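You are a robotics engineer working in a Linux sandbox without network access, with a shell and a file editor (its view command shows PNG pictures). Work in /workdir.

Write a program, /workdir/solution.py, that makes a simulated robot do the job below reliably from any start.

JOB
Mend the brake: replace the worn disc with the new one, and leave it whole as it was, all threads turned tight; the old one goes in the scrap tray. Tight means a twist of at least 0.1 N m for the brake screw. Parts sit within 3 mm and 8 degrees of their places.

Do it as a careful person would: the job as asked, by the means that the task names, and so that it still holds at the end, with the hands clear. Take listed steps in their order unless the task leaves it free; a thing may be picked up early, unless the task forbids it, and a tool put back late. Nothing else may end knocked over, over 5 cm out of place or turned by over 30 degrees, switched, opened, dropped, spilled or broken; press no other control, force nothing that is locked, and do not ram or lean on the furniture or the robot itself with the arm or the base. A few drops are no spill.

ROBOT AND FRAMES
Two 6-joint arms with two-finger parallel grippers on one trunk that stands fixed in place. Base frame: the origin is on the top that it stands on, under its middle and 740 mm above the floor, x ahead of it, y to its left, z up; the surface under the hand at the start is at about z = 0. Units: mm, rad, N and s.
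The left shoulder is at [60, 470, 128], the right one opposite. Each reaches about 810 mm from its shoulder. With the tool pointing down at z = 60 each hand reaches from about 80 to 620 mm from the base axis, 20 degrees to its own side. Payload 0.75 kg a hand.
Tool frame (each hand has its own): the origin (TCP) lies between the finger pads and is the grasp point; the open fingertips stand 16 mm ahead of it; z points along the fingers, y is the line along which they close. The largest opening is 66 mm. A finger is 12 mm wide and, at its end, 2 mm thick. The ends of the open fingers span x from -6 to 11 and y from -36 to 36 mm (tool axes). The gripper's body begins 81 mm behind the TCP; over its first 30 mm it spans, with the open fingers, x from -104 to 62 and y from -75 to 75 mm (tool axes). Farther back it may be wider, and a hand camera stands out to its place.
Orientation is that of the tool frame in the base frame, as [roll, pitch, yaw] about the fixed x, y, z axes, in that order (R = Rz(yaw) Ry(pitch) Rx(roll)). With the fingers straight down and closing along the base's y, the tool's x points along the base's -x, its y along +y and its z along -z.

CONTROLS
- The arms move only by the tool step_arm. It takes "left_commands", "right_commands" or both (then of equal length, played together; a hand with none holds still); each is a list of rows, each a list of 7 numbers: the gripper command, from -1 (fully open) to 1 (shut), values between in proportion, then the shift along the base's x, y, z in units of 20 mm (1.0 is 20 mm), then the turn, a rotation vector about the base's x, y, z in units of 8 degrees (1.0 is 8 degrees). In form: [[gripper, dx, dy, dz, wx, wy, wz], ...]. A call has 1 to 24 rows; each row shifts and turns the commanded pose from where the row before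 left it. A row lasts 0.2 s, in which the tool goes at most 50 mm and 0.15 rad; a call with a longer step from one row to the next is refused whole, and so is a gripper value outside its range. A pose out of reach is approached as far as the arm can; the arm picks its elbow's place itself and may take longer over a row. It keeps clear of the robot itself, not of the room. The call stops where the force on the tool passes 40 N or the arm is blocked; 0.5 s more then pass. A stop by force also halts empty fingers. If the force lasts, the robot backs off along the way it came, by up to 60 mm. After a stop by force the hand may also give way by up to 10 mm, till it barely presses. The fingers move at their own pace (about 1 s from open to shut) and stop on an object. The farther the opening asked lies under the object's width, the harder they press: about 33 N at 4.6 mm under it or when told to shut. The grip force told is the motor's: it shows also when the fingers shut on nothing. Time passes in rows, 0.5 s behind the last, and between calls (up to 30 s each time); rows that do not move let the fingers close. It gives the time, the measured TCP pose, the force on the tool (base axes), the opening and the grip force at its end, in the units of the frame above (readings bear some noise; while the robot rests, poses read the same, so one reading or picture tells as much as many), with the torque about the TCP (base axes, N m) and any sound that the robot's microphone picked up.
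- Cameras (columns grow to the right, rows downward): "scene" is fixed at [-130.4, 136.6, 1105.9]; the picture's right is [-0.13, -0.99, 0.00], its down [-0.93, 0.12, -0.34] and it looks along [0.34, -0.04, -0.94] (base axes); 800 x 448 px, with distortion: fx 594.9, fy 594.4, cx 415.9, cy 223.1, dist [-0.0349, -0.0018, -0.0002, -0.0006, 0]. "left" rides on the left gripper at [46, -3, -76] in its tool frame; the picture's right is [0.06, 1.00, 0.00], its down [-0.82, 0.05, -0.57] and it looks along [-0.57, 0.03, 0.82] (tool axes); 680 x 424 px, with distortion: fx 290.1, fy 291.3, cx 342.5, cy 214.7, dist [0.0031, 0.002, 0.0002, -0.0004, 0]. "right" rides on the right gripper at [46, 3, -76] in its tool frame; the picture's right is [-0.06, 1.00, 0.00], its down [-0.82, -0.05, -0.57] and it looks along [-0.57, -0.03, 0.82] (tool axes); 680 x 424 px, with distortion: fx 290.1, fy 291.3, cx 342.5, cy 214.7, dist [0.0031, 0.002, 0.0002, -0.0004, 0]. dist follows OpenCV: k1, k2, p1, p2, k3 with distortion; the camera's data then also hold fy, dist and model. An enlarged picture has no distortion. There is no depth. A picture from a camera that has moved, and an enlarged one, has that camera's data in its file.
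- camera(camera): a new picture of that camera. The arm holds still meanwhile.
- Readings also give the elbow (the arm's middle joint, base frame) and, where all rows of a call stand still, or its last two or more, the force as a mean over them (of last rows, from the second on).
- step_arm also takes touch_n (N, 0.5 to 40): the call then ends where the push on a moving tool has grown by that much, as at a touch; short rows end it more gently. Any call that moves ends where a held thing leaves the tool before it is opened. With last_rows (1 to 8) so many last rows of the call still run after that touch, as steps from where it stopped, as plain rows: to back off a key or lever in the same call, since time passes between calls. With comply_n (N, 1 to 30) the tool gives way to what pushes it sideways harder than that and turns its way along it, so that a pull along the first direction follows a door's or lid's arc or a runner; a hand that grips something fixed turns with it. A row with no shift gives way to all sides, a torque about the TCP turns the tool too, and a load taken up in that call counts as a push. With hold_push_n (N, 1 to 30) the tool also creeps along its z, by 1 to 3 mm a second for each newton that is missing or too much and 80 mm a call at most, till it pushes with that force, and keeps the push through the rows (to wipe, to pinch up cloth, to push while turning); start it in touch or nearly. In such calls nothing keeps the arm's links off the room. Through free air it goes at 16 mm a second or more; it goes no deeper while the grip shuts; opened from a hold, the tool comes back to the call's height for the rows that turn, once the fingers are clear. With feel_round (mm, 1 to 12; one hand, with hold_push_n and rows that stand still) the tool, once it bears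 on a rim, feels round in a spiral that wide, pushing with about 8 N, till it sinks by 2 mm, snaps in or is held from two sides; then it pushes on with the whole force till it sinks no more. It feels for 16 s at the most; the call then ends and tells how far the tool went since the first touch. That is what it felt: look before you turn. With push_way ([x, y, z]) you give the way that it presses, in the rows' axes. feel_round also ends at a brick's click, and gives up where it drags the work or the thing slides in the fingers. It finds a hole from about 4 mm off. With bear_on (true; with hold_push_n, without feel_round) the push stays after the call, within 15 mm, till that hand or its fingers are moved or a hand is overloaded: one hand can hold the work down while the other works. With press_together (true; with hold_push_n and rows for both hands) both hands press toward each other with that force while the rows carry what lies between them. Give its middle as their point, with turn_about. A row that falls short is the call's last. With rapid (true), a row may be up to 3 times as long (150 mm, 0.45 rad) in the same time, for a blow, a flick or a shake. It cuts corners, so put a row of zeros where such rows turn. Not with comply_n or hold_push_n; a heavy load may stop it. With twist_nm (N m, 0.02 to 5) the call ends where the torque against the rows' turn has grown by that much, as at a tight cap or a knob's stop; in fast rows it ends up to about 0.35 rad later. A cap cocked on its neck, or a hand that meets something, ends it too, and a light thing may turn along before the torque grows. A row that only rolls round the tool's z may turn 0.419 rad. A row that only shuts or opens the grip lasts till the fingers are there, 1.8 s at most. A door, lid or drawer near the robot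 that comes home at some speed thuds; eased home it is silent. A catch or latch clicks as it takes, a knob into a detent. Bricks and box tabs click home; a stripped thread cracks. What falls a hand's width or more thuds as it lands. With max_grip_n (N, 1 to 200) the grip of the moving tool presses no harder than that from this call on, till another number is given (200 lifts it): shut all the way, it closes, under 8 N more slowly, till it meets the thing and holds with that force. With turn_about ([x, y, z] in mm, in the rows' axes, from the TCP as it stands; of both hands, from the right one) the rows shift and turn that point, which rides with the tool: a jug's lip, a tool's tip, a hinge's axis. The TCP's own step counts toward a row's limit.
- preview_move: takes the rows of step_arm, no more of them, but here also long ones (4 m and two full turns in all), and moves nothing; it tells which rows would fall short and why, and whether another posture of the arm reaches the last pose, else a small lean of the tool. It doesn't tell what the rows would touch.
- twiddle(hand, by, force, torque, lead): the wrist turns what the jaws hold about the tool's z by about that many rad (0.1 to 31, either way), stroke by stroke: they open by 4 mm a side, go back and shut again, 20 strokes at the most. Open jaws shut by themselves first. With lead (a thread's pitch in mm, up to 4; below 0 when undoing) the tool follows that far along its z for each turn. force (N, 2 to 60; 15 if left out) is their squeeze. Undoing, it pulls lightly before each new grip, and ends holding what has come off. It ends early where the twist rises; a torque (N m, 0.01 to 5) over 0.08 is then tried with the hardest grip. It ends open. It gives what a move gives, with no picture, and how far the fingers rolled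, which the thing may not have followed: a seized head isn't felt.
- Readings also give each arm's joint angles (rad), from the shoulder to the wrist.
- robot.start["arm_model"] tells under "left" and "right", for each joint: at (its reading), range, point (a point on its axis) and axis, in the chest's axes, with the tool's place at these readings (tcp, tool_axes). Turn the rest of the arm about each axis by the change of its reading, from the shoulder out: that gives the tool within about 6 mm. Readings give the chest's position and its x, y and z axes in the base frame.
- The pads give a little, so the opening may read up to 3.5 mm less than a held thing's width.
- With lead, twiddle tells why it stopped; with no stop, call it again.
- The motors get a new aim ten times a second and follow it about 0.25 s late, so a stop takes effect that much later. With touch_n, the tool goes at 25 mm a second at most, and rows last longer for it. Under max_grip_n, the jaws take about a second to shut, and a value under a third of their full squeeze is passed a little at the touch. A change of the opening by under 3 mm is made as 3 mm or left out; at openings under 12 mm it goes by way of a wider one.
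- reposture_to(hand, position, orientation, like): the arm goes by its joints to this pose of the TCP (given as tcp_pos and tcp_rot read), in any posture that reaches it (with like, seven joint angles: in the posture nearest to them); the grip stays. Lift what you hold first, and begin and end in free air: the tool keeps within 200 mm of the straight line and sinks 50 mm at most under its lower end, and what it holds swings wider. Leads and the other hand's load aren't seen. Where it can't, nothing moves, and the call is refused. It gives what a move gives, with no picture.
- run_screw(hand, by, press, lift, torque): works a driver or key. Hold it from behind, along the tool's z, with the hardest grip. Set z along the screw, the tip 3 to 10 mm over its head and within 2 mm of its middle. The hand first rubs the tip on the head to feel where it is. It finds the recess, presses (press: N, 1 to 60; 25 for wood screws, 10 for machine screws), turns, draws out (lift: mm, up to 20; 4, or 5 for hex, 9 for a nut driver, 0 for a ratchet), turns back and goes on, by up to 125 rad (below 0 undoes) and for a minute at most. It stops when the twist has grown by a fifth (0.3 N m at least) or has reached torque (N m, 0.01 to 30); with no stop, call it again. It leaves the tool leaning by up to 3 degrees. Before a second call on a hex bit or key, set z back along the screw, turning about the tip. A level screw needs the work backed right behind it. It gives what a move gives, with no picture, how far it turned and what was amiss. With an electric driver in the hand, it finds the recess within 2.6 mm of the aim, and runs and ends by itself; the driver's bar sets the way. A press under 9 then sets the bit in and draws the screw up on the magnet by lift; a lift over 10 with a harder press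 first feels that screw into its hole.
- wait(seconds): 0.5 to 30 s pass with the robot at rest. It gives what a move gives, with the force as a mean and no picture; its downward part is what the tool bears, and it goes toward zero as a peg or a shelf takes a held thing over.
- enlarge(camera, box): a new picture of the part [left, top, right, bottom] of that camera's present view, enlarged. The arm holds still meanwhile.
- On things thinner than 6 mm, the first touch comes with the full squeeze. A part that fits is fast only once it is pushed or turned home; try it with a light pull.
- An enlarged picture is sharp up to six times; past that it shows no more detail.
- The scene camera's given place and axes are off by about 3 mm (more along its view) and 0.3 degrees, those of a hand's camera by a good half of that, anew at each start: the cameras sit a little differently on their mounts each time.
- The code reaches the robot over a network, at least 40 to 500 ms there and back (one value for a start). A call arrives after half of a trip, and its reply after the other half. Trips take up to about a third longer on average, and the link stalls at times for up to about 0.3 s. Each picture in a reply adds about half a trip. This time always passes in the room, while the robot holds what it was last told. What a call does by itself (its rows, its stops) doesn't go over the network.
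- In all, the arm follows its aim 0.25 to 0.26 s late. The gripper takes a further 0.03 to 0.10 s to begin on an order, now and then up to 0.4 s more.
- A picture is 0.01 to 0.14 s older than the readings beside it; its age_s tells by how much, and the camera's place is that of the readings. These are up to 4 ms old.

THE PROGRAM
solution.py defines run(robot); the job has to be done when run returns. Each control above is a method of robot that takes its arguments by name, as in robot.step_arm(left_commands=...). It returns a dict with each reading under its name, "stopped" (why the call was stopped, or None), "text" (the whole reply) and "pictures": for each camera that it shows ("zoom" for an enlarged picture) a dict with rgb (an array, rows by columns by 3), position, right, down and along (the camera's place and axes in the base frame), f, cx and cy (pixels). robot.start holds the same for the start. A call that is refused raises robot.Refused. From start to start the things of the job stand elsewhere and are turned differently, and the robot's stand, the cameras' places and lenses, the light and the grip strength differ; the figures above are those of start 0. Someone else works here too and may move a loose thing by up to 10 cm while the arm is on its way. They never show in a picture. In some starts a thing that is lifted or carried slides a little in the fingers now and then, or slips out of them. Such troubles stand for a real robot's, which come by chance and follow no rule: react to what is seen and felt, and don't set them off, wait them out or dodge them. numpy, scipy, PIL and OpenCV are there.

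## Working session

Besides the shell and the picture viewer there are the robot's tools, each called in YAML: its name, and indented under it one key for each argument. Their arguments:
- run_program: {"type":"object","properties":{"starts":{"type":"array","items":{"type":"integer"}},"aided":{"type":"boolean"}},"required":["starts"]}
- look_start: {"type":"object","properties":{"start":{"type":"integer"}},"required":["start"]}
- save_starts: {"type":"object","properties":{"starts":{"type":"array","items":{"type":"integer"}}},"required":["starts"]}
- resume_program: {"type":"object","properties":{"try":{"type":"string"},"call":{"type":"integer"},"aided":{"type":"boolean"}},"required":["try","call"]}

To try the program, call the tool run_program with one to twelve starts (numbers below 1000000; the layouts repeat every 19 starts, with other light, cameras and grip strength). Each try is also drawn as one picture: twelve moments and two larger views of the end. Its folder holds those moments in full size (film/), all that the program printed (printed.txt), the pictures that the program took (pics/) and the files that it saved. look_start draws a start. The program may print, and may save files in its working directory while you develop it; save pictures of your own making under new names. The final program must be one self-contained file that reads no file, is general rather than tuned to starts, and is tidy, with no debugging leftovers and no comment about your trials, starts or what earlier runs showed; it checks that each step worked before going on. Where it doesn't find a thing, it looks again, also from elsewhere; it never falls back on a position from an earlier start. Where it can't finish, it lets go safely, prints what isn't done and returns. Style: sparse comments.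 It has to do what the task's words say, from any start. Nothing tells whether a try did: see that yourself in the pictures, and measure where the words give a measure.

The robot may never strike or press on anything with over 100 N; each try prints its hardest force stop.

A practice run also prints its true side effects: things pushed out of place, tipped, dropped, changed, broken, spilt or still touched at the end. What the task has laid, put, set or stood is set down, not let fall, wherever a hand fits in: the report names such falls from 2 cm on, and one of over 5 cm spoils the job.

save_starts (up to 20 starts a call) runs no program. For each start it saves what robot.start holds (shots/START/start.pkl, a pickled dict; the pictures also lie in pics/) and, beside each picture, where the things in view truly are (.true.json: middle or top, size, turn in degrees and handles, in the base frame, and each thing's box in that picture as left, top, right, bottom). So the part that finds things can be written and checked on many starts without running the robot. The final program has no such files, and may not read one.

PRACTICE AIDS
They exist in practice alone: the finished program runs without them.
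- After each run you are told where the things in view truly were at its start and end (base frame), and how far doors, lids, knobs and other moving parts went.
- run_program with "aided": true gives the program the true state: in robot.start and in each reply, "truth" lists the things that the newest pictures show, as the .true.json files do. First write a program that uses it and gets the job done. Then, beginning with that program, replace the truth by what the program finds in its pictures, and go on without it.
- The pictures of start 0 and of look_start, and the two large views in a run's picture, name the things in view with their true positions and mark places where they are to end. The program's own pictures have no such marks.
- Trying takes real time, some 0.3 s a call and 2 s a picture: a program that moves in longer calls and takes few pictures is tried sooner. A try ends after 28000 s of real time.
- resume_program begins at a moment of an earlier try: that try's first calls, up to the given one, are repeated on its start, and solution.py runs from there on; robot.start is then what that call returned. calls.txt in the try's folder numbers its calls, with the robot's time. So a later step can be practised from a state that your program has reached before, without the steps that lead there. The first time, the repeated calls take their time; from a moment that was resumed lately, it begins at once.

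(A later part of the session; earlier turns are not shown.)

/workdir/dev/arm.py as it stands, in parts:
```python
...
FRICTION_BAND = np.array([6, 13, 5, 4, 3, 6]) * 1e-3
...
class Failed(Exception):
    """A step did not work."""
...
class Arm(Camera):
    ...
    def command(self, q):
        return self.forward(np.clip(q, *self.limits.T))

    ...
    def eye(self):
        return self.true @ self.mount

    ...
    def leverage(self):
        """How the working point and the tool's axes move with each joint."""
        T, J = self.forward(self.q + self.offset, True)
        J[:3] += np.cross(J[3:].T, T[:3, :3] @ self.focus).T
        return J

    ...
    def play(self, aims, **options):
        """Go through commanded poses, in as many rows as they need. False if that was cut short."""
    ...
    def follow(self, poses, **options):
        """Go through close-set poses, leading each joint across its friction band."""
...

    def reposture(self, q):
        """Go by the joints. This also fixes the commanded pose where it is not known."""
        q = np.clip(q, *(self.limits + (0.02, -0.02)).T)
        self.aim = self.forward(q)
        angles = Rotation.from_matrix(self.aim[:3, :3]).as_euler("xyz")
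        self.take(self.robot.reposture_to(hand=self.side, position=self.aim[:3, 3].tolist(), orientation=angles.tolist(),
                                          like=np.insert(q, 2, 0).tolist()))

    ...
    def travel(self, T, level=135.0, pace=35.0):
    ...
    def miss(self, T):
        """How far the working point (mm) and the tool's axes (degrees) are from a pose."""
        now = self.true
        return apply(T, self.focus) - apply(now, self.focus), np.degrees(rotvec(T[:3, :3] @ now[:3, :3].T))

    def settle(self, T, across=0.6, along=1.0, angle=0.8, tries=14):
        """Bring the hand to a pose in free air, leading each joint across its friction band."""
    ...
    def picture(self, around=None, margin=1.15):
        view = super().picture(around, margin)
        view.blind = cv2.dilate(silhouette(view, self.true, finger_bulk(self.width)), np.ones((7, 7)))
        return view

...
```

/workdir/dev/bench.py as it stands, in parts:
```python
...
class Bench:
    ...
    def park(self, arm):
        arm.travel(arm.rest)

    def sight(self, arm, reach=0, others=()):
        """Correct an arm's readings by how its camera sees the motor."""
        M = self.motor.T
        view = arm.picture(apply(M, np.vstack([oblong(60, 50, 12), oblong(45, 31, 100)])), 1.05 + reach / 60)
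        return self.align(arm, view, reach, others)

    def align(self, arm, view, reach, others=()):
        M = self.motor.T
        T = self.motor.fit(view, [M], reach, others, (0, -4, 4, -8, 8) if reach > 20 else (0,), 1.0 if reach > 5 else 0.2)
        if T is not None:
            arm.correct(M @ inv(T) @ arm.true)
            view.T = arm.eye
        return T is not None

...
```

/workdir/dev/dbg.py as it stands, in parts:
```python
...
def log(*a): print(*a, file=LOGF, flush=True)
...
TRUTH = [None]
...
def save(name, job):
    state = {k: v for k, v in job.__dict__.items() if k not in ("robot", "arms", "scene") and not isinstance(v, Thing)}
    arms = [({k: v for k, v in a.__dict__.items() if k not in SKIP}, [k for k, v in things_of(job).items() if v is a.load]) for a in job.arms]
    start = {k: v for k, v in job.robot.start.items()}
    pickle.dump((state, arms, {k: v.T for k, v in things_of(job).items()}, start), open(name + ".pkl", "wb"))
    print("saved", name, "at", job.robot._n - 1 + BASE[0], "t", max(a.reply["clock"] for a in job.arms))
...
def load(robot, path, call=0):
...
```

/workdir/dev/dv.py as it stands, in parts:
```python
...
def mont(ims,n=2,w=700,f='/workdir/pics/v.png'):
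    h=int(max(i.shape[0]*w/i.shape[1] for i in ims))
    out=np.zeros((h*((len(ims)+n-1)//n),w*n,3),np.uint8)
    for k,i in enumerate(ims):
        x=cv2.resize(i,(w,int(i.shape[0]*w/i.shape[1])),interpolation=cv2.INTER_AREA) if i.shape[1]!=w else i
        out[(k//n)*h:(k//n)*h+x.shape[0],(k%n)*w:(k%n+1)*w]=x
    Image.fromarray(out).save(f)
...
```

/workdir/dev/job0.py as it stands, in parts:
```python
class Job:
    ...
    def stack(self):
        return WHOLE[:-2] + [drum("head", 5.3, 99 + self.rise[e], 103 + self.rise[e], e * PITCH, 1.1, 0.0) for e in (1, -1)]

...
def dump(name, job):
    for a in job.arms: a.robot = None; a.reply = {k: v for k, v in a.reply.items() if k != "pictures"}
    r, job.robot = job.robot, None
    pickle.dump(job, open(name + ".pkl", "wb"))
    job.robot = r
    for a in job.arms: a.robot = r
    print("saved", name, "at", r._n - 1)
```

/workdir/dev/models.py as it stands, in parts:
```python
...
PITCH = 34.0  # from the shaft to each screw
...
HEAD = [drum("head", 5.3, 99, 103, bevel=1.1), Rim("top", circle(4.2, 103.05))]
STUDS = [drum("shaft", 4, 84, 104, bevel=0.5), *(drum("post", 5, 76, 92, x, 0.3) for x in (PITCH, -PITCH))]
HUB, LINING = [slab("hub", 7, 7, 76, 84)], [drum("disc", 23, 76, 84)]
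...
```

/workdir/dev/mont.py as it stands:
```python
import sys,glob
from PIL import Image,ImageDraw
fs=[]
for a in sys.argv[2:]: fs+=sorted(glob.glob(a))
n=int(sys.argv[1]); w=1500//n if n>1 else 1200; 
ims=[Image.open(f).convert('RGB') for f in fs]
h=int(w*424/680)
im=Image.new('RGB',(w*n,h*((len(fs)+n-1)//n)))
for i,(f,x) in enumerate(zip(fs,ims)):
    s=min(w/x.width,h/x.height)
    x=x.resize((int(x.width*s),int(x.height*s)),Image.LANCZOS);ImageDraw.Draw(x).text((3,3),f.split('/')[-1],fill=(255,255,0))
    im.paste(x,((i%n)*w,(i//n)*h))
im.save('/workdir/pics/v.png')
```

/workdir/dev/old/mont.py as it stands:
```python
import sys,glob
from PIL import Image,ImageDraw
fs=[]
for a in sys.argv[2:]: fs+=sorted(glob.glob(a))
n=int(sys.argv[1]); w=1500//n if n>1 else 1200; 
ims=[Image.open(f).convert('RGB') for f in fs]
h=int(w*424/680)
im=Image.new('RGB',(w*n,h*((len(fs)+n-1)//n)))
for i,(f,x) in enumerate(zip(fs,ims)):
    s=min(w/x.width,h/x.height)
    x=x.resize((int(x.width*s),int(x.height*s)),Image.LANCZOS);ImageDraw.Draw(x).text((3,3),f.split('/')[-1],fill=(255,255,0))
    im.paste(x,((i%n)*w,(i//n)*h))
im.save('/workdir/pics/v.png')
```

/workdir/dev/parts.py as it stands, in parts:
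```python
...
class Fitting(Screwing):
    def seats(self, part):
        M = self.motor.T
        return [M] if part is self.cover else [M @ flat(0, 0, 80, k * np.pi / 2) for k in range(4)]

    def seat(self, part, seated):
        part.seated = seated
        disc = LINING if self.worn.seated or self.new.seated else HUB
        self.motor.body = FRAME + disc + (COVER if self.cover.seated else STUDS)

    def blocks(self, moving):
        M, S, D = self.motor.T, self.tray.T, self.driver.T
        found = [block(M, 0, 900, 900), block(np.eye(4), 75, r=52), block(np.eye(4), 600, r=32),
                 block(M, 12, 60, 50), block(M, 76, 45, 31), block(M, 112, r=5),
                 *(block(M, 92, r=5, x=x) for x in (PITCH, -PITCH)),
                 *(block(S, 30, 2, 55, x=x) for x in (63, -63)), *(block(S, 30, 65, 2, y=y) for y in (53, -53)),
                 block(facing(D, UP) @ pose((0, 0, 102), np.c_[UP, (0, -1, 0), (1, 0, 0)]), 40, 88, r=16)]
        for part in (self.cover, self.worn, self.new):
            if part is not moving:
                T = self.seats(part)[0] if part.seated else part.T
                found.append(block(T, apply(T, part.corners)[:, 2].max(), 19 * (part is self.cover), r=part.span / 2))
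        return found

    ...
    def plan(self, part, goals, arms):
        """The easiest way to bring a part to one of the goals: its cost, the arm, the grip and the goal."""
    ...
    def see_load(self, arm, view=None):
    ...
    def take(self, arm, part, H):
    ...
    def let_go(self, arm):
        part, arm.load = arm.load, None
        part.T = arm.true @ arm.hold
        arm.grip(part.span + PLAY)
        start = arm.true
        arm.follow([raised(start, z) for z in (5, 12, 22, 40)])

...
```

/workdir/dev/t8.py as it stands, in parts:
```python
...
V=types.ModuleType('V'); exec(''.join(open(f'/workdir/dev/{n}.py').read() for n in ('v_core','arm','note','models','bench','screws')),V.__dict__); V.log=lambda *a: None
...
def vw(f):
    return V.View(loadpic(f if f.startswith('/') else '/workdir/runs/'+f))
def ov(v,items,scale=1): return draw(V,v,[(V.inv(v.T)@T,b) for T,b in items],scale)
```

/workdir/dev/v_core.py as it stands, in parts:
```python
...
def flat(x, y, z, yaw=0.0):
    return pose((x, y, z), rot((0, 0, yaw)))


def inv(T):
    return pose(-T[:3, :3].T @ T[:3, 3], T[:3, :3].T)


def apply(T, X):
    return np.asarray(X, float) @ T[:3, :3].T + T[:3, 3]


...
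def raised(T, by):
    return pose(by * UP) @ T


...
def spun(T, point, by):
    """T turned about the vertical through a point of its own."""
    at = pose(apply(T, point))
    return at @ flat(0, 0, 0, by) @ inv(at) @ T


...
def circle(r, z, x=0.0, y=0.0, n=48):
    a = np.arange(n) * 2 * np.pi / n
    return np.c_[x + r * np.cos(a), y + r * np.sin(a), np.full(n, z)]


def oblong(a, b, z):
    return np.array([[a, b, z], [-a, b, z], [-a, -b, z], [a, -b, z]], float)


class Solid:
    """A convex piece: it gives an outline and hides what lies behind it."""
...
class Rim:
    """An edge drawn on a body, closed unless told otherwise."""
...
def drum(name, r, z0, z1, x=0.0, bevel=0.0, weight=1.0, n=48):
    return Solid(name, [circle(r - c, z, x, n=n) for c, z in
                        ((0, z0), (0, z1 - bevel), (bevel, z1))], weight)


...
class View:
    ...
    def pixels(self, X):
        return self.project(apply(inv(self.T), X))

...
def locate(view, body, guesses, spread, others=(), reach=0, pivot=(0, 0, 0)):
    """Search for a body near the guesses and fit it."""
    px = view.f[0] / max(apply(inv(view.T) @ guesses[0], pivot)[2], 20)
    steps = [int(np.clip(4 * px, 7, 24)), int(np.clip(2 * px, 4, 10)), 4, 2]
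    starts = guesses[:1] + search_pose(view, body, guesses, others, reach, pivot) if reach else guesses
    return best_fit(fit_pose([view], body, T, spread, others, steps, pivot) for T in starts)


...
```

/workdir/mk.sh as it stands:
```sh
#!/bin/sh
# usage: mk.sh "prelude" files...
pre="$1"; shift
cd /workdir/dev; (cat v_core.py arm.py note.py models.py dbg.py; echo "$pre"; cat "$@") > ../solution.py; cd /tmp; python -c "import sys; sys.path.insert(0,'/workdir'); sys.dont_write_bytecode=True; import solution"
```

```bash
cd /workdir; cut -c1-200 runs/053_start9/log.txt; ls runs/053_start9/pics | grep png | tr '\n' ' '; python dev/mont.py 4 $(ls runs/053_start9/pics/*.png) runs/053_start9/edge*.png
```

```text
plan cover 0.58 left lean 12 cam [ 0.62  0.75 -0.21] [170.77 -13.77  88.  ]
plan cover 0.58 left lean 12 cam [ 0.62  0.75 -0.21] [154. 236.   8.]
  fit motor 0.78 327 [169.15 -13.2   88.67] [-1.62  0.57 -1.33] [0.06 0.56 0.05]
  fit motor 0.94 465 [170.7  -12.44  91.3 ] [-0.07  1.33  1.3 ] [-0.1  -0.93 -0.11]
take cover [-0.01 -0.03  0.43] [ 0.44 -0.05 -0.37] [ 1.7 -4.   1.4] 478.5
   gripped 49.8 [0.6  0.32 0.32] [ 0.62 -0.17  0.2 ] [ 0.82 -1.91  0.88]
  fit cover 0.93 207 [169.56 -10.45 116.11] [ 0.02 -0.08 -0.04] [-1.09  1.57 -0.19]
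   down [ 2.55  2.19 -2.7 ] [-0.4  1.4 -2.1] stopped in row 9 (left hand): the force on the tool changed by as much as was asked; the commanded pose now lies on the row's line, as far along as the too
   down [-0.55  3.45 -2.58] [ 0.6 -0.6  5. ] None
  fit cover 0.96 192 [153.8  231.55   9.68] [-0.72 -1.06 -0.9 ] [ 0.5   0.11 -0.04]
[{'name': 'pressure plate', 'centre': [153.0, 230.0, 13.0], 'size': [88.0, 50.0, 8.0], 'yaw': -129.0, 'tilt': 0, 'foot_top_z': [9.0, 17.0]}, {'name': 'green magnet housing', 'centre': [153.0, 230.0, 2
  fit motor 0.85 278 [170.7  -15.14  89.29] [-0.07 -1.37 -0.71] [-0.61  0.31 -0.1 ]
  fit motor 0.87 267 [170.99 -13.77  89.47] [ 0.22  0.   -0.53] [1.   0.69 0.02]
plan worn disc 0.20 right lean 8 cam [-0.99 -0.01  0.14] [ 133.31 -250.44    8.  ]
  fit motor 0.83 246 [170.02 -12.83  89.94] [-0.74  0.95 -0.06] [-1.15  0.22 -0.15]
  fit motor 0.83 298 [171.42 -14.52  90.42] [ 0.65 -0.75  0.42] [-0.01  0.43 -0.05]
take worn disc [-0.38 -0.37  0.61] [-0.41  0.54 -0.07] [0.9 5.4 0.3] 528.4
   gripped 44.7 [-0.93  0.49  1.8 ] [-0.33  0.79 -0.18] [0.76 2.93 0.47]
  fit worn disc 1.00 218 [170.51 -16.   115.52] [-0.04 -0.52 -0.16] [0.99 0.36 0.02]
   down [-0.54 -1.22 -3.  ] [-0.3  0.1  2.3] None
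   down [-0.63 -1.44  2.06] [-0.3  0.4  2.4] None
   down [-0.38 -1.93  2.3 ] [-0.9 -0.2  0.3] stopped in row 3 (right hand): the force on the tool changed by as much as was asked; the commanded pose now lies on the row's line, as far along as the to
  fit motor 0.80 203 [170.6  -13.66  90.  ] [-0.17  0.11  0.  ] [ 0.52 -0.52 -0.21]
  fit motor 0.72 188 [172.   -13.68  86.93] [ 1.24  0.09 -3.07] [ 0.45 -1.86  0.11]
300_left.png 303_zoom.png 305_zoom.png 314_zoom.png 321_zoom.png 324_zoom.png 328_zoom.png 335_zoom.png 337_zoom.png 344_zoom.png 354_zoom.png 357_zoom.png 
```

View /workdir/pics/v.png

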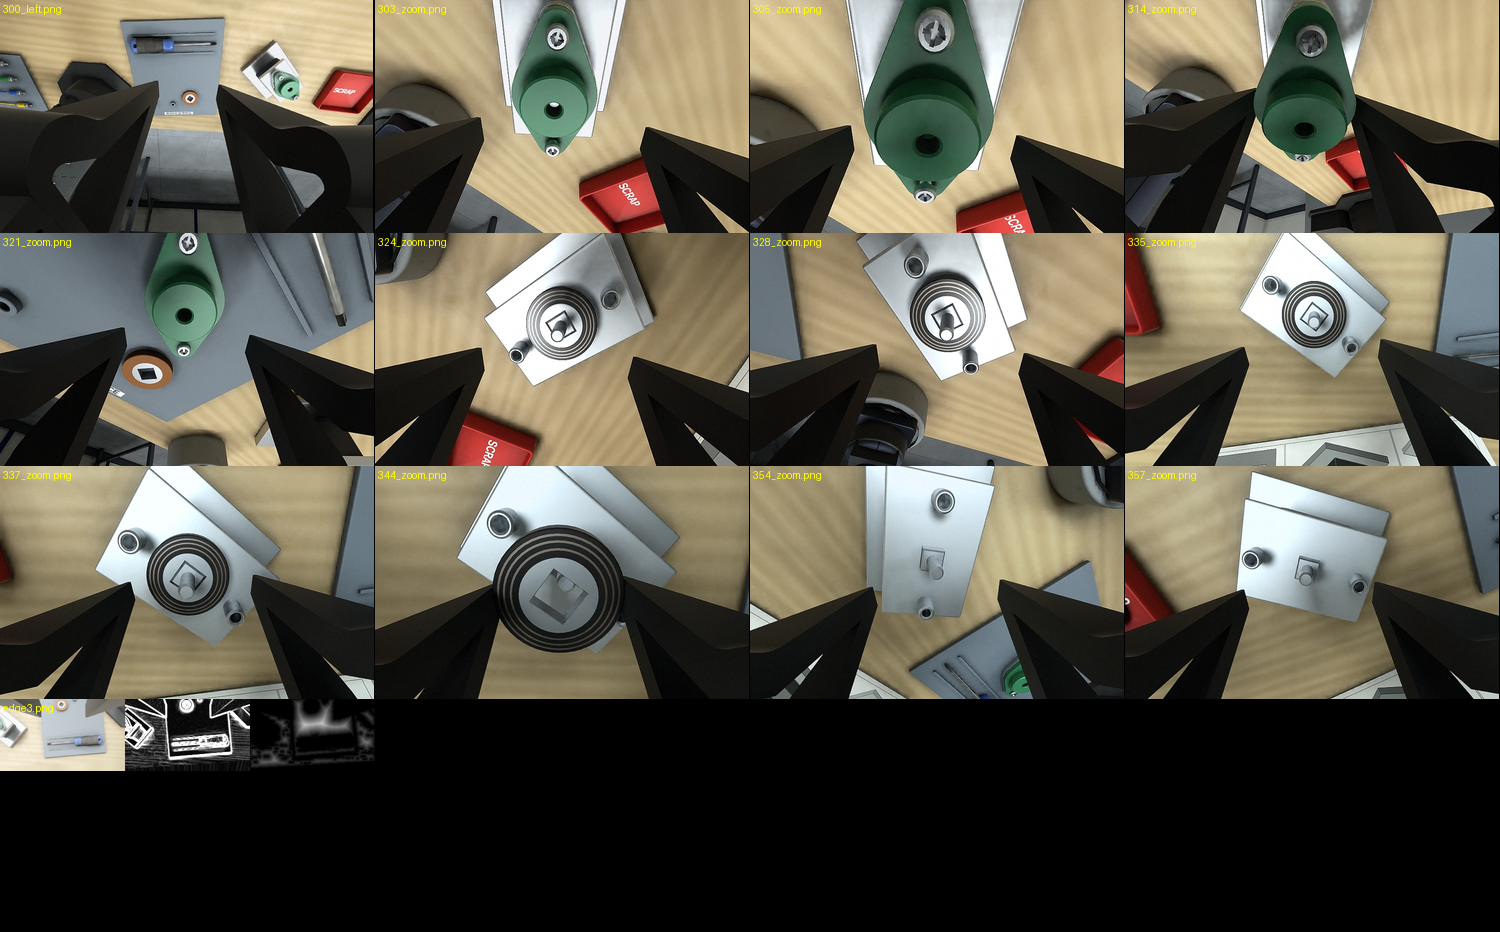

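```bash
cd /workdir && cat dev/t8.py; cat dev/dv.py | head -90
```

```text
import sys,time; sys.path.insert(0,'/workdir/dev')
from dv import *
import types
V=types.ModuleType('V'); exec(''.join(open(f'/workdir/dev/{n}.py').read() for n in ('v_core','arm','note','models','bench','screws')),V.__dict__); V.log=lambda *a: None
def things(s):
    d={}
    for f in glob.glob(f'/workdir/shots/{s}/pics/000_*.true.json'):
        for t in json.load(open(f))['things']:
            if 'centre' in t: d[t['name']]=t
    return d
def vw(f):
    return V.View(loadpic(f if f.startswith('/') else '/workdir/runs/'+f))
def ov(v,items,scale=1): return draw(V,v,[(V.inv(v.T)@T,b) for T,b in items],scale)
import sys,json,glob,pickle,os
sys.path.insert(0,'/workdir/dev')
import numpy as np, cv2
from PIL import Image
np.set_printoptions(precision=2,suppress=True,linewidth=170)
def loadpic(f):
    f=f.replace('.png','').replace('.json','')
    d=json.load(open(f+'.json')); d['rgb']=np.array(Image.open(f+'.png').convert('RGB')); return d
def draw(V,view,items,scale=1):
    im=cv2.resize(view.rgb,None,fx=scale,fy=scale,interpolation=cv2.INTER_CUBIC)
    cols=[(255,0,0),(255,0,255),(0,255,255),(255,255,0),(0,0,255)]
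    for j,(T,body) in enumerate(items):
        X,uv,n,o=V.edge_points(view,T,body,[x for k,x in enumerate(items) if k!=j],gap=4)
        for u in ((uv+.5)*scale-.5).round().astype(int): im[u[1],u[0]]=cols[j%5]; im[u[1],min(u[0]+1,im.shape[1]-1)]=cols[j%5]
    return im
def mont(ims,n=2,w=700,f='/workdir/pics/v.png'):
    h=int(max(i.shape[0]*w/i.shape[1] for i in ims))
    out=np.zeros((h*((len(ims)+n-1)//n),w*n,3),np.uint8)
    for k,i in enumerate(ims):
        x=cv2.resize(i,(w,int(i.shape[0]*w/i.shape[1])),interpolation=cv2.INTER_AREA) if i.shape[1]!=w else i
        out[(k//n)*h:(k//n)*h+x.shape[0],(k%n)*w:(k%n+1)*w]=x
    Image.fromarray(out).save(f)
def fitdims(V,mk,d,keys,sets,reach=3,iters=4,verbose=True):
    """sets: list of [views, T]; joint fit of dims and poses by finite differences on matched edges"""
    from scipy.optimize import least_squares
    for it in range(iters):
        body=mk(d); data=[]
        for S in sets:
            S[1],s,c=V.fit_pose(S[0],body,S[1],(10,10,10,4,4,5),(reach,),pivot=(0,0,90))
            rows,r,J,w=V.fit_pose.last
            cols=[]
            for k in keys:
                d2=dict(d);d2[k]+=0.1;b2=mk(d2);col=[]
                for view,C,X,found,normal,trust,owner in rows:
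                    Tc=V.inv(C)@S[1];uv=view.project(V.apply(Tc,X));dd=np.zeros(len(X))
                    for i in np.unique(owner):
                        if body[i].points.shape==b2[i].points.shape and np.allclose(body[i].points,b2[i].points): continue
                        def sd(piece):
                            L=view.project(V.apply(Tc,piece.outline(Tc))).astype(np.float32)
                            return np.array([cv2.pointPolygonTest(L,(float(a),float(b)),True) for a,b in uv[owner==i]]),L.mean(0)
                        a,c0=sd(body[i]);b,_=sd(b2[i])
                        dd[owner==i]=(b-a)/0.1*np.sign(((uv[owner==i]-c0)*normal[owner==i]).sum(1))
                    col.append(dd)
                cols.append(np.concatenate(col))
            data.append((J,np.array(cols).T,r,w,s))
        H=np.eye(len(keys))*0.5;g=np.zeros(len(keys))
        for J,K,r,w,s in data:
            A=np.linalg.inv(J.T@(J*w[:,None])+np.eye(6)*1e-3);B=J.T@(K*w[:,None])
            H+=K.T@(K*w[:,None])-B.T@A@B;g+=K.T@(w*r)-B.T@A@(J.T@(w*r))
        dl=np.linalg.solve(H,g)
        for k,x in zip(keys,dl): d[k]=d[k]+x
    if verbose: print(' '.join(f"{k}={d[k]:.2f}±{e:.2f}" for k,e in zip(keys,np.sqrt(np.diag(np.linalg.inv(H))))),np.array([x[4] for x in data]))
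def bundle(V,mk,d,sets,reaches=(8,5,3,2),free=(0,1,2,3,4,5),sd=None):
    """d: dict of dims; sets: list of [view, C, T, others]; joint least squares on distances to the projected outlines"""
    from scipy.optimize import least_squares
    keys=list(d); x0=np.array([d[k] for k in keys],float); free=list(free)
    for reach in reaches:
        body=mk(d); data=[]
        for v,C,T,others in sets:
            X,uv,n,o=V.edge_points(v,V.inv(C)@T,body,[(V.inv(C)@To,b) for To,b in others]); off,st=V.nearest_edges(v,uv,n,reach)
            k=st>3; data.append((uv[k]+off[k,None]*n[k],n[k],o[k]))
        def poses(x):
            out=[]
            for j,S in enumerate(sets):
                e=np.zeros(6); e[free]=x[len(keys)+j*len(free):][:len(free)]; out.append(S[2]@V.pose(e[:3],V.rot(e[3:]/100)))
            return out
        def res(x):
            b=mk(dict(zip(keys,x))); r=[(x[:len(keys)]-x0)/np.array([(sd or {}).get(k,3) for k in keys]),x[len(keys):]/10]
            for (v,C,_,_),T,(p,n,o) in zip(sets,poses(x),data):
                Tc=V.inv(C)@T; rr=np.zeros(len(p))
                for i in np.unique(o):
                    L=v.project(V.apply(Tc,b[i].outline(Tc))); q=p[o==i][:,None]; e=np.diff(L,axis=0)
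                    t=np.clip(((q-L[:-1])*e).sum(2)/((e*e).sum(1)+1e-9),0,1); df=q-L[:-1]-t[...,None]*e
                    k=(df**2).sum(2).argmin(1); rr[o==i]=(df[np.arange(len(k)),k]*n[o==i]).sum(1)
                r.append(rr)
            return np.concatenate(r)
        o=least_squares(res,np.r_[[d[k] for k in keys],np.zeros(len(sets)*len(free))],loss='cauchy',f_scale=max(.5,reach/4),diff_step=None,max_nfev=12)
        for S,T in zip(sets,poses(o.x)): S[2]=T
        d.update(zip(keys,o.x))
    cov=np.sqrt(np.diag(np.linalg.inv(o.jac.T@o.jac)))*0.6
    print(' '.join(f"{k}={d[k]:.2f}±{e:.2f}" for k,e in zip(keys,cov)),'share %.2f'%(np.abs(o.fun)<1).mean())
```

```bash
cd /workdir && sed -i "s/'bench','screws')/'bench','screws','parts')/" dev/t8.py && cat > dev/t31.py <<'E'
from t8 import *
M=V.flat(170.77,-13.77,0,np.radians(50.44))
sets=[];ims=[]
for n,disc in ((354,0),(357,0),(337,1),(335,1),(324,1),(328,1)):
    v=vw(f'053_start9/pics/{n}_zoom')
    body=V.FRAME+V.STUDS+(V.LINING if disc else V.HUB)
    T,s,c=V.locate(v,body,[V.spun(M,(0,0,90),a) for a in np.radians([0,-4,4])],(8,8,8,3,3,4),(),25,(0,0,90))
    print(n,s,c,V.apply(T,(0,0,90)))
    ims.append(ov(v,[(T,body)])); sets.append([v,T,disc])
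mont(ims[:4],2,800)
pickle.dump(sets,open('/tmp/open.pkl','wb')) if 0 else None
E
python dev/t31.py
```

```text
354 0.7961538461538461 207 [184.61 -20.27  87.68]
357 0.7014388489208633 195 [183.88 -23.7   89.85]
337 0.8138297872340425 306 [183.57 -21.74  88.5 ]
335 0.8372881355932204 247 [184.44 -24.08  87.74]
324 0.8558282208588958 279 [176.39  -5.3   92.1 ]
328 0.8888888888888888 272 [178.1   -6.08  91.81]
```

View /workdir/pics/v.png

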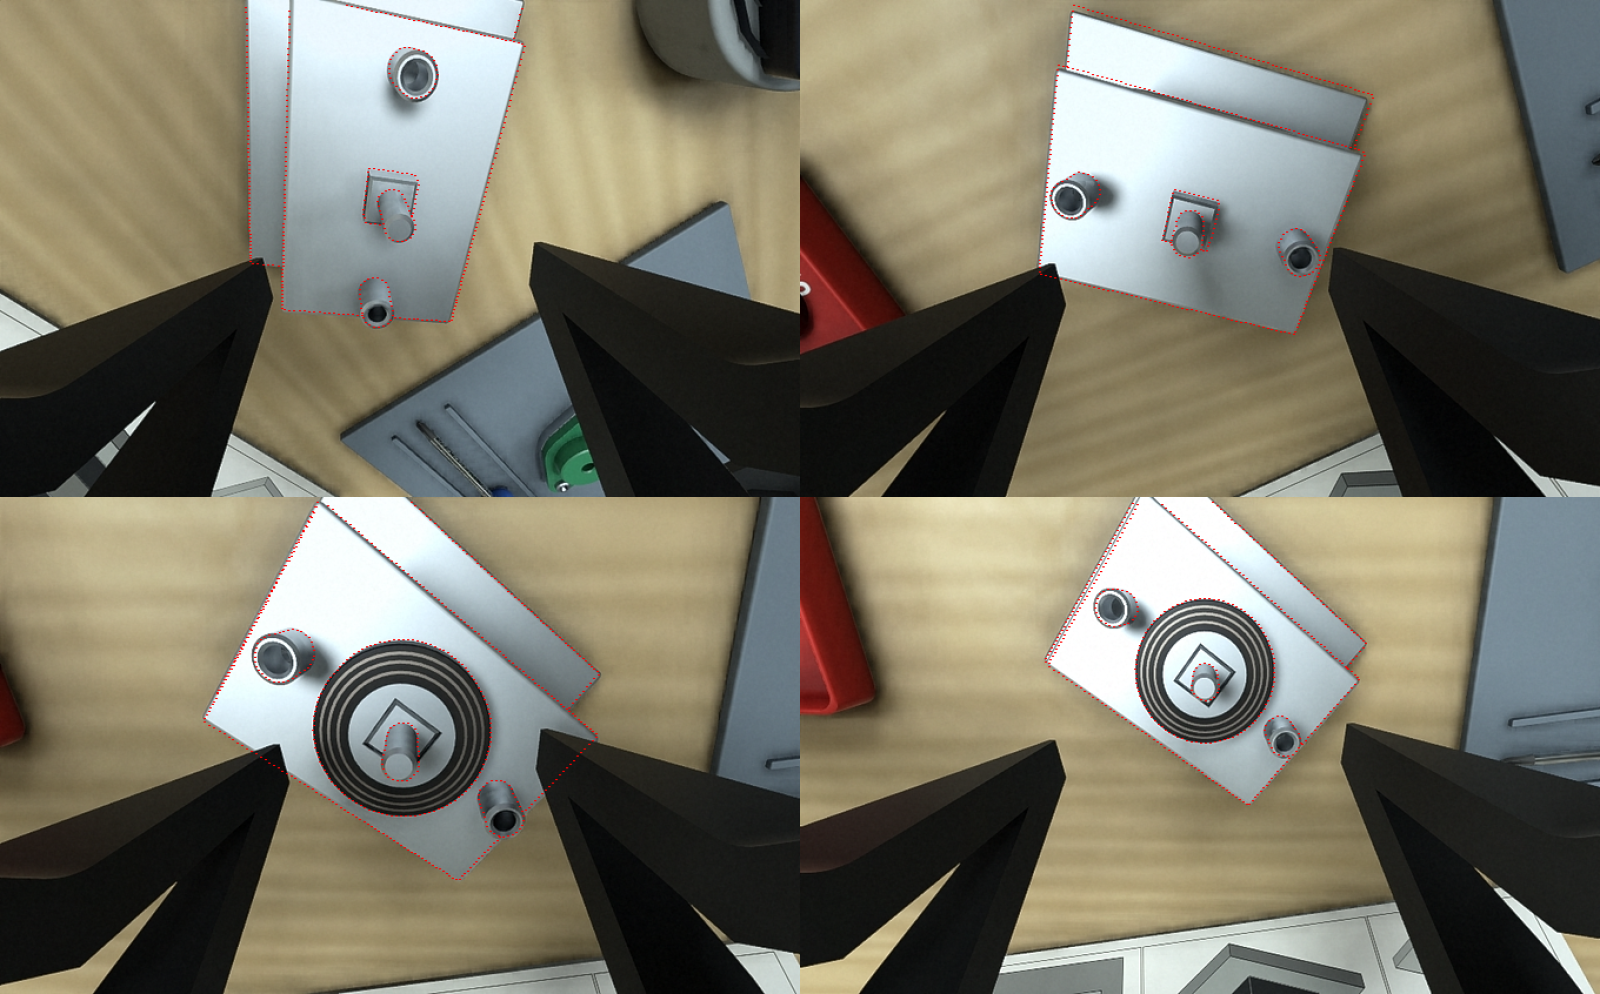

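```bash
cd /workdir && cat > dev/t32.py <<'E'
from t8 import *
M=V.flat(170.77,-13.77,0,np.radians(50.44))
ims=[]
def rect(v,T,c,z,half=10,px=20):
    g=(np.arange(2*half*px)+.5)/px-half
    X=np.stack(np.meshgrid(g+c[0],-g+c[1],[z]),-1).reshape(-1,3)
    uv=v.pixels(V.apply(T,X)).reshape(len(g),len(g),2).astype(np.float32)
    im=cv2.remap(v.rgb,uv,None,cv2.INTER_CUBIC)
    for k in range(0,2*half*px,px): im[half*px-3:half*px+3,k]=(255,0,0); im[k,half*px-3:half*px+3]=(255,0,0)
    return im
for n,disc in ((354,0),(337,1),(328,1)):
    v=vw(f'053_start9/pics/{n}_zoom')
    body=V.FRAME+(V.LINING if disc else [])
    T,s,c=V.locate(v,V.FRAME+V.STUDS+(V.LINING if disc else V.HUB),[V.spun(M,(0,0,90),a) for a in np.radians([0,-4,4])],(8,8,8,3,3,4),(),25,(0,0,90))
    print(V.apply(V.inv(T),v.T[:3,3]))
    ims+=[rect(v,T,(34,0),92),rect(v,T,(-34,0),92),rect(v,T,(0,0),84),rect(v,T,(0,0),104)]
mont(ims,4,400)
E
python dev/t32.py
```

```text
[-41.35 -21.89 215.6 ]
[-17.91  29.18 194.02]
[ 47.8  -29.66 218.55]
```

View /workdir/pics/v.png

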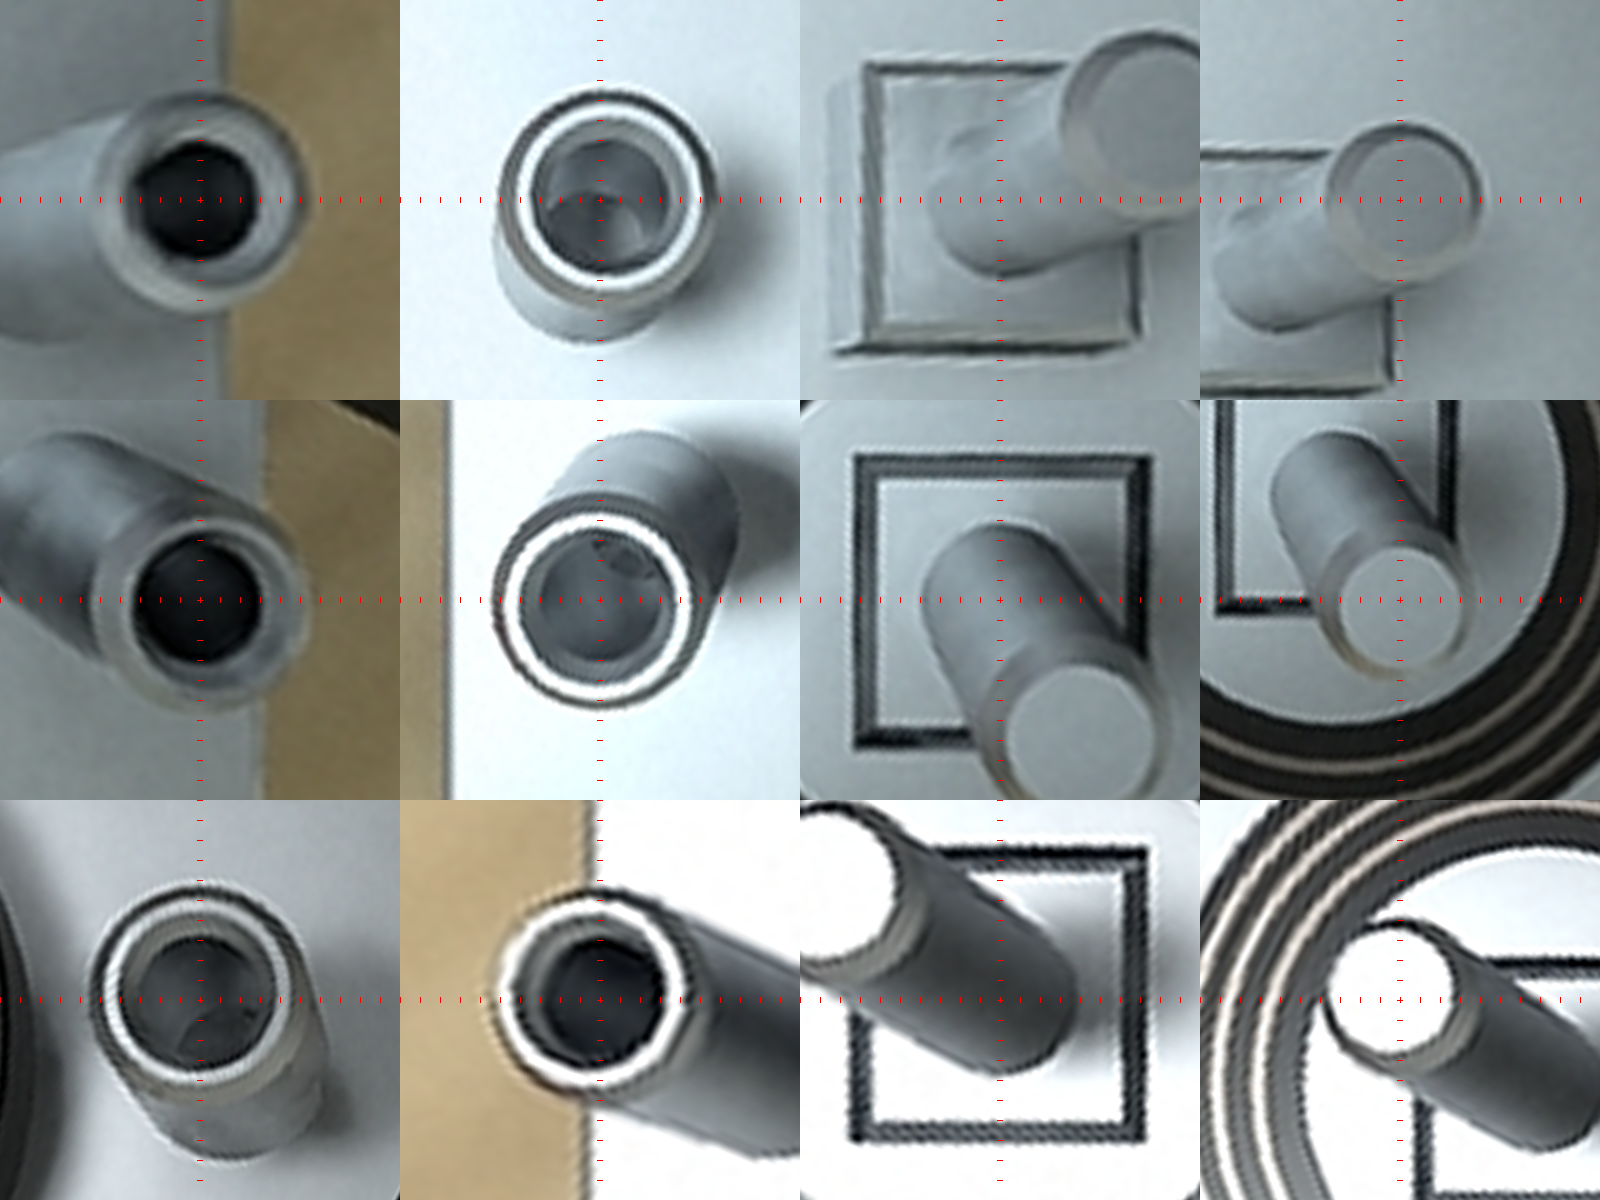

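```bash
cd /workdir
python - <<'E'
p='/workdir/dev/models.py'; s=open(p).read()
a=s.index('STUDS = ['); b=s.index('WHOLE = ')
s=s[:a]+'''STUDS = [drum("shaft", 4, 84, 104, bevel=0.8), Rim("end", circle(3.2, 104.05)),
         *(drum("post", 5.5, 76, 92, x, 0.8) for x in (PITCH, -PITCH)), *(Rim("top", circle(3.9, 92.05, x)) for x in (PITCH, -PITCH))]
HUB = [Solid("hub", [oblong(7, 7, 76), oblong(7, 7, 83.2), oblong(6.2, 6.2, 84)], 0), Rim("top", oblong(6.2, 6.2, 84.05))]
LINING = [drum("disc", 23, 76, 84), Rim("core", circle(14, 84.05))]
'''+s[b:]
open(p,'w').write(s)
p='/workdir/dev/arm.py'; s=open(p).read()
s=s.replace('''    def reposture(self, q):''','''    def sink(self, by, **options):
        """Go down (or up) by the shoulder alone; friction keeps the other joints where they are."""
        free, lift = self.q + self.bias, np.eye(6)[1] / self.leverage[2, 1]
        start = free - np.sign(by * lift) * FRICTION_BAND
        return self.play([self.command(start - z * lift) for z in np.r_[np.linspace(0, by, 2 + int(abs(by) / 3)), by]], **options)

    def reposture(self, q):''')
open(p,'w').write(s)
p='/workdir/dev/parts.py'; s=open(p).read()
s=s.replace('r=5, x=x)','r=5.5, x=x)')
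s+='''
    def watch_load(self, arm, reach):
        """See the part in the hand and the motor behind it."""
        part = arm.load
        view = arm.picture(np.vstack([apply(self.motor.T, oblong(48, 34, 80)), apply(arm.true @ arm.hold, part.corners)]), 1.1 + reach / 60)
        others = [(self.see_load(arm, view), part.body)]
        if not (self.align(arm, view, reach, others) or self.align(arm, view, reach + 21, others)):
            raise Failed(f"the motor is not seen past the {part.name}")

    def mount(self, arm, G, tries=1):
        """Lower the load over the shaft and on to its seat."""
        part = arm.load
        arm.travel(raised(G @ inv(arm.hold), 48))
        self.watch_load(arm, 25)
        arm.settle(raised(G @ inv(arm.hold), 33), 1.0, 2.0, 1.5, 6)
        arm.follow([raised(G @ inv(arm.hold), z) for z in (28, 23, 18, 13)])
        for attempt in range(tries):
            self.watch_load(arm, 4)
            arm.settle(raised(G @ inv(arm.hold), 12), 0.35, 1.5, 0.7, 12)
            log("hover", *arm.miss(G @ inv(arm.hold)), arm.reply["clock"])  # DEV
            arm.sink(-arm.miss(G @ inv(arm.hold))[0][2] + 3)
            log("   sunk", *arm.miss(G @ inv(arm.hold)), arm.force)  # DEV
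            self.watch_load(arm, 4)
            log("   seen", *arm.miss(G @ inv(arm.hold)), arm.force)  # DEV
            if -arm.miss(G @ inv(arm.hold))[0][2] > 4:
                arm.play([arm.aim] * 3, hold_push_n=10, feel_round=3, push_way=[0, 0, -1])
                log("   felt", *arm.miss(G @ inv(arm.hold)), arm.force, arm.reply["clock"])  # DEV
                self.watch_load(arm, 4)
                log("   seen", *arm.miss(G @ inv(arm.hold)), arm.force)  # DEV
            if attempt < tries - 1:
                arm.follow([raised(G @ inv(arm.hold), z) for z in (3, 6, 9, 13)])
        self.let_go(arm)
        self.seat(part, True)
        part.T = G
'''
open(p,'w').write(s)
E
cat > dev/x25.py <<'E'


class Job(Fitting):
    pass


def tr(*names): log([(t["name"][:5], t["centre"], t["yaw"], t["tilt"]) for t in TRUTH[0]["truth"] if t["name"] in names])


def run(robot):
    job = load(robot, "053_start9/scrapped", 316)
    job.seat(job.worn, False); job.seat(job.cover, False)
    for part in (job.new, job.cover):
        _, arm, H, G = job.plan(part, job.seats(part), job.arms)
        job.take(arm, part, H)
        job.mount(arm, G, 4)
        job.sight(arm, 6)
        tr("new disc", "pressure plate", "green magnet housing", "brake screw")
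    job.park(arm)
    save("closed", job)
E
./mk.sh "" bench.py screws.py parts.py x25.py
```

```text
(no output)
```

resume_program:
  try: "053_start9"
  call: 316
  aided: true

```text
start 9: the program crashed; ended at 681 s after 100 calls; force stops 0; side effects: br plate is still touched; br magnet is still touched; picture: runs/054_start9/film.png
truly, at the start (base frame, mm): joint motor middle [171.0, -14.0, 52.0], turned -129.0 degrees; new disc middle [82.0, 196.0, 13.0], turned 149.0 degrees; pressure plate middle [171.0, -14.0, 88.0], turned -129.0 degrees; green magnet housing middle [171.0, -14.0, 102.0], turned -129.0 degrees; brake screw middle [192.0, 13.0, 96.0], turned -129.0 degrees; brake screw middle [149.0, -40.0, 96.0], turned -129.0 degrees; worn disc middle [171.0, -14.0, 80.0], turned -129.0 degrees; scrap tray top [132.0, -247.0, 4.0], turned -94.0 degrees; brake leaflet middle [446.0, -2.0, 133.0], turned -82.0 degrees; scrap tray middle [132.0, -247.0, 15.0], turned -94.0 degrees; cross screwdriver middle [224.0, 246.0, 24.0], turned -85.0 degrees; repair board middle [145.0, 239.0, 9.0], turned -85.0 degrees
truly, at the end (base frame, mm): joint motor middle [171.0, -14.0, 52.0], turned -129.0 degrees; new disc middle [171.0, -13.0, 80.0], turned -129.0 degrees; pressure plate middle [167.0, -27.0, 104.0], turned -124.0 degrees; green magnet housing middle [164.0, -35.0, 116.0], turned -123.0 degrees; brake screw middle [182.0, -6.0, 121.0], turned 137.0 degrees; brake screw middle [147.0, -59.0, 99.0], turned 153.0 degrees; worn disc middle [130.0, -241.0, 8.0], turned -94.0 degrees; scrap tray top [129.0, -242.0, 4.0], turned -93.0 degrees; scrap tray middle [129.0, -242.0, 15.0], turned -93.0 degrees; brake leaflet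 middle [446.0, -2.0, 133.0], turned -82.0 degrees; repair board middle [145.0, 239.0, 9.0], turned -85.0 degrees; cross screwdriver middle [225.0, 244.0, 24.0], turned -85.0 degrees
   settle unsettled [ 0.71 -1.83  0.38] [-1.06 -0.75  0.36] bias [ -0.44 -18.8   19.    16.04 -27.    -4.76]
   settle unsettled [ 1.48 -0.08 -0.49] [-0.39 -0.74  0.07] bias [  9.76 -30.77  19.   -13.25 -27.    17.2 ]
   settle unsettled [-0.85  4.74 -7.09] [0.55 0.25 0.27] bias [ 11.02 -20.92  19.   -14.71 -27.     4.82]
Traceback (most recent call last):
  File "solution.py", line 1447, in run
    job.mount(arm, G, 4)
    ~~~~~~~~~^^^^^^^^^^^
  File "solution.py", line 1420, in mount
    self.watch_load(arm, 4)
    ~~~~~~~~~~~~~~~^^^^^^^^
  File "solution.py", line 1403, in watch_load
    others = [(self.see_load(arm, view), part.body)]
               ~~~~~~~~~~~~~^^^^^^^^^^^
  File "solution.py", line 1345, in see_load
    raise Failed(f"the {part.name} is not seen in the hand")
<run_path>.Failed: the cover is not seen in the hand
```

```bash
cd /workdir; cut -c1-150 runs/054_start9/log.txt; python dev/mont.py 5 $(ls runs/054_start9/pics/*.png)
```

```text
plan new disc 0.33 left lean 16 cam [-0.94  0.19  0.28] [170.77 -13.77  80.  ]
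  fit new disc 1.00 133 [ 85.42 199.95  10.6 ] [-0.41  5.07 -0.44] [-1.21 -0.09 -0.53]
  fit new disc 1.00 224 [ 85.12 200.12  11.32] [-0.29  0.17  0.72] [ 0.41 -0.1   0.09]
take new disc [ 0.71 -1.83  0.38] [-1.06 -0.75  0.36] [-1.   2.9  1.2] 578.1
   gripped 44.8 [ 0.44 -1.65  0.77] [-1.1  -0.91  0.36] [-1.84  3.13  1.74]
  fit new disc 1.00 232 [ 84.55 202.32  51.82] [0.43 1.6  0.52] [ 0.27 -0.41 -1.09]
  fit new disc 0.98 154 [169.43 -16.73 127.7 ] [ 0.05  0.06 -0.02] [ 0.46  0.15 -1.63]
  fit motor 0.87 144 [169.79 -12.94  91.49] [-0.98  0.83  1.49] [ 0.16 -1.55 -0.21]
  fit new disc 1.00 166 [172.09 -15.44  98.23] [ 0.02 -0.03 -0.05] [ 0.17 -0.35  1.88]
  fit motor 0.86 194 [171.21 -12.26  89.01] [ 0.45  1.52 -0.99] [-0.13  1.26 -0.11]
hover [  0.21  -0.32 -12.42] [-0.51 -0.74  0.39] 604.5
   sunk [ 0.09 -0.54 -0.32] [-1.75 -1.01  0.34] [0.4 3.2 0.5]
  fit new disc 0.98 154 [170.76 -13.35  80.33] [0.01 0.   0.01] [-0.03 -0.11  0.23]
  fit motor 0.86 245 [170.7  -13.72  89.9 ] [-0.07  0.05 -0.1 ] [0.04 0.14 0.04]
   seen [-0.03 -0.52 -0.43] [-1.9  -0.79  0.15] [0.4 3.2 0.5]
  fit new disc 1.00 166 [170.44 -13.37  93.67] [-0.02  0.01  0.06] [-0.08  0.38  0.09]
  fit motor 0.90 215 [170.7  -13.53  89.48] [-0.07  0.24 -0.52] [ 0.03 -0.01  0.08]
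hover [  0.21  -0.12 -12.64] [-0.21 -0.48  0.12] 611.4
   sunk [ 0.   -0.31 -0.74] [-1.38 -0.89 -0.01] [-0.3  2.9  3.3]
  fit new disc 0.98 153 [170.81 -13.56  80.67] [-0.02 -0.   -0.07] [-0.01 -0.37 -0.08]
  fit motor 0.83 237 [170.69 -13.93  90.42] [-0.08 -0.16  0.42] [ 0.03  0.02 -0.08]
   seen [-0.08 -0.49 -0.25] [-1.66 -0.61  0.  ] [-0.3  2.9  3.3]
  fit new disc 1.00 166 [169.75 -12.58  91.56] [0.02 0.01 0.12] [-0.4   0.44  0.12]
  fit motor 0.88 210 [170.65 -13.6   89.57] [-0.12  0.18 -0.43] [-0.05  0.1  -0.05]
hover [  0.07   0.07 -12.54] [ 0.24 -0.12 -0.01] 617.3
   sunk [-0.24 -0.54 -0.82] [-0.99 -0.5  -0.03] [-1.8  5.9  1.8]
  fit new disc 0.98 154 [171.06 -13.32  80.7 ] [ 0.01 -0.02 -0.12] [ 0.36 -0.41 -0.17]
  fit motor 0.84 238 [170.95 -13.72  90.5 ] [0.18 0.05 0.5 ] [-0.01 -0.09  0.01]
   seen [-0.06 -0.49 -0.2 ] [-1.47 -0.58  0.16] [-1.8  5.9  1.8]
  fit new disc 1.00 163 [170.32 -13.18  91.8 ] [-0.02  0.01  0.02] [-0.02  0.3  -0.  ]
  fit motor 0.87 209 [170.55 -14.1   89.09] [-0.22 -0.33 -0.91] [-0.03  0.14  0.09]
hover [  1.48  -0.08 -12.49] [-0.39 -0.74  0.07] 633.6
   sunk [-0.09 -0.66 -1.18] [-1.62 -0.96 -0.  ] [-1.4  1.4  4. ]
  fit new disc 0.98 152 [170.94 -13.21  81.14] [ 0.02  0.02 -0.04] [ 0.11 -0.27  0.04]
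  fit motor 0.84 241 [170.84 -13.65  90.75] [0.07 0.12 0.75] [ 0.1  -0.1  -0.15]
   seen [-0.04 -0.54 -0.39] [-1.75 -0.86 -0.18] [-1.4  1.4  4. ]
  fit motor 0.84 344 [171.43 -13.89  88.99] [ 0.66 -0.11 -1.01] [ 0.09 -0.03  0.3 ]
[('new d', [171.0, -13.0, 80.0], -129.0, 0), ('press', [153.0, 230.0, 13.0], -129.0, 0), ('green', [153.0, 230.0, 27.0], -130.0, 0), ('brake', [175.0,
plan cover 0.54 left lean 8 cam [-0.64 -0.75  0.15] [170.77 -13.77  88.  ]
  fit cover 0.88 120 [156.89 231.58  11.74] [3.09 0.03 2.06] [-0.24 -1.32 -0.16]
  fit cover 0.97 177 [155.94 231.65  12.68] [-0.95  0.07  0.95] [ 0.04  0.25 -0.08]
take cover [ 0.64 -0.23 -0.6 ] [-0.57 -0.25  0.22] [-1.5  2.3  0.5] 651.3
   gripped 49.8 [ 0.35 -0.88 -0.56] [-0.85 -0.24  0.24] [-1.78  2.18  0.2 ]
  fit cover 0.97 174 [153.67 234.46  51.06] [-0.86  0.27  0.19] [-0.07  0.02  0.13]
  fit cover 0.96 167 [171.85 -15.37 135.47] [ 0.01  0.06 -0.15] [0.14 0.05 0.06]
  fit motor 1.00 65 [171.08 -16.14  89.08] [ 0.31 -2.37 -0.92] [-0.26 -1.59  0.16]
  fit cover 0.58 118 [169.47 -20.85 108.  ] [ 0.04 -1.48 -0.65] [-1.84 -6.75  3.46]
  fit cover 1.00 218 [170.48 -17.96 109.76] [1.05 1.4  1.11] [  0.61 -17.58   0.75]
  fit motor 0.99 108 [170.72 -12.56  91.06] [-0.04  1.22  1.06] [-0.18 -0.01  0.04]
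hover [ -0.85   4.74 -19.09] [0.55 0.25 0.27] 677.8
   sunk [ 0.32  8.36 -1.16] [-1.39 -0.46  0.76] [-2.5  1.4  5.2]
  fit cover 0.23 45 [171.54 -23.21  86.03] [ 1.06 -0.98 -3.13] [-0.53  0.89  2.58]
  fit cover 0.38 80 [165.21 -33.88  94.48] [ -5.27 -11.65   5.32] [ 6.97  1.79 -0.5 ]
```

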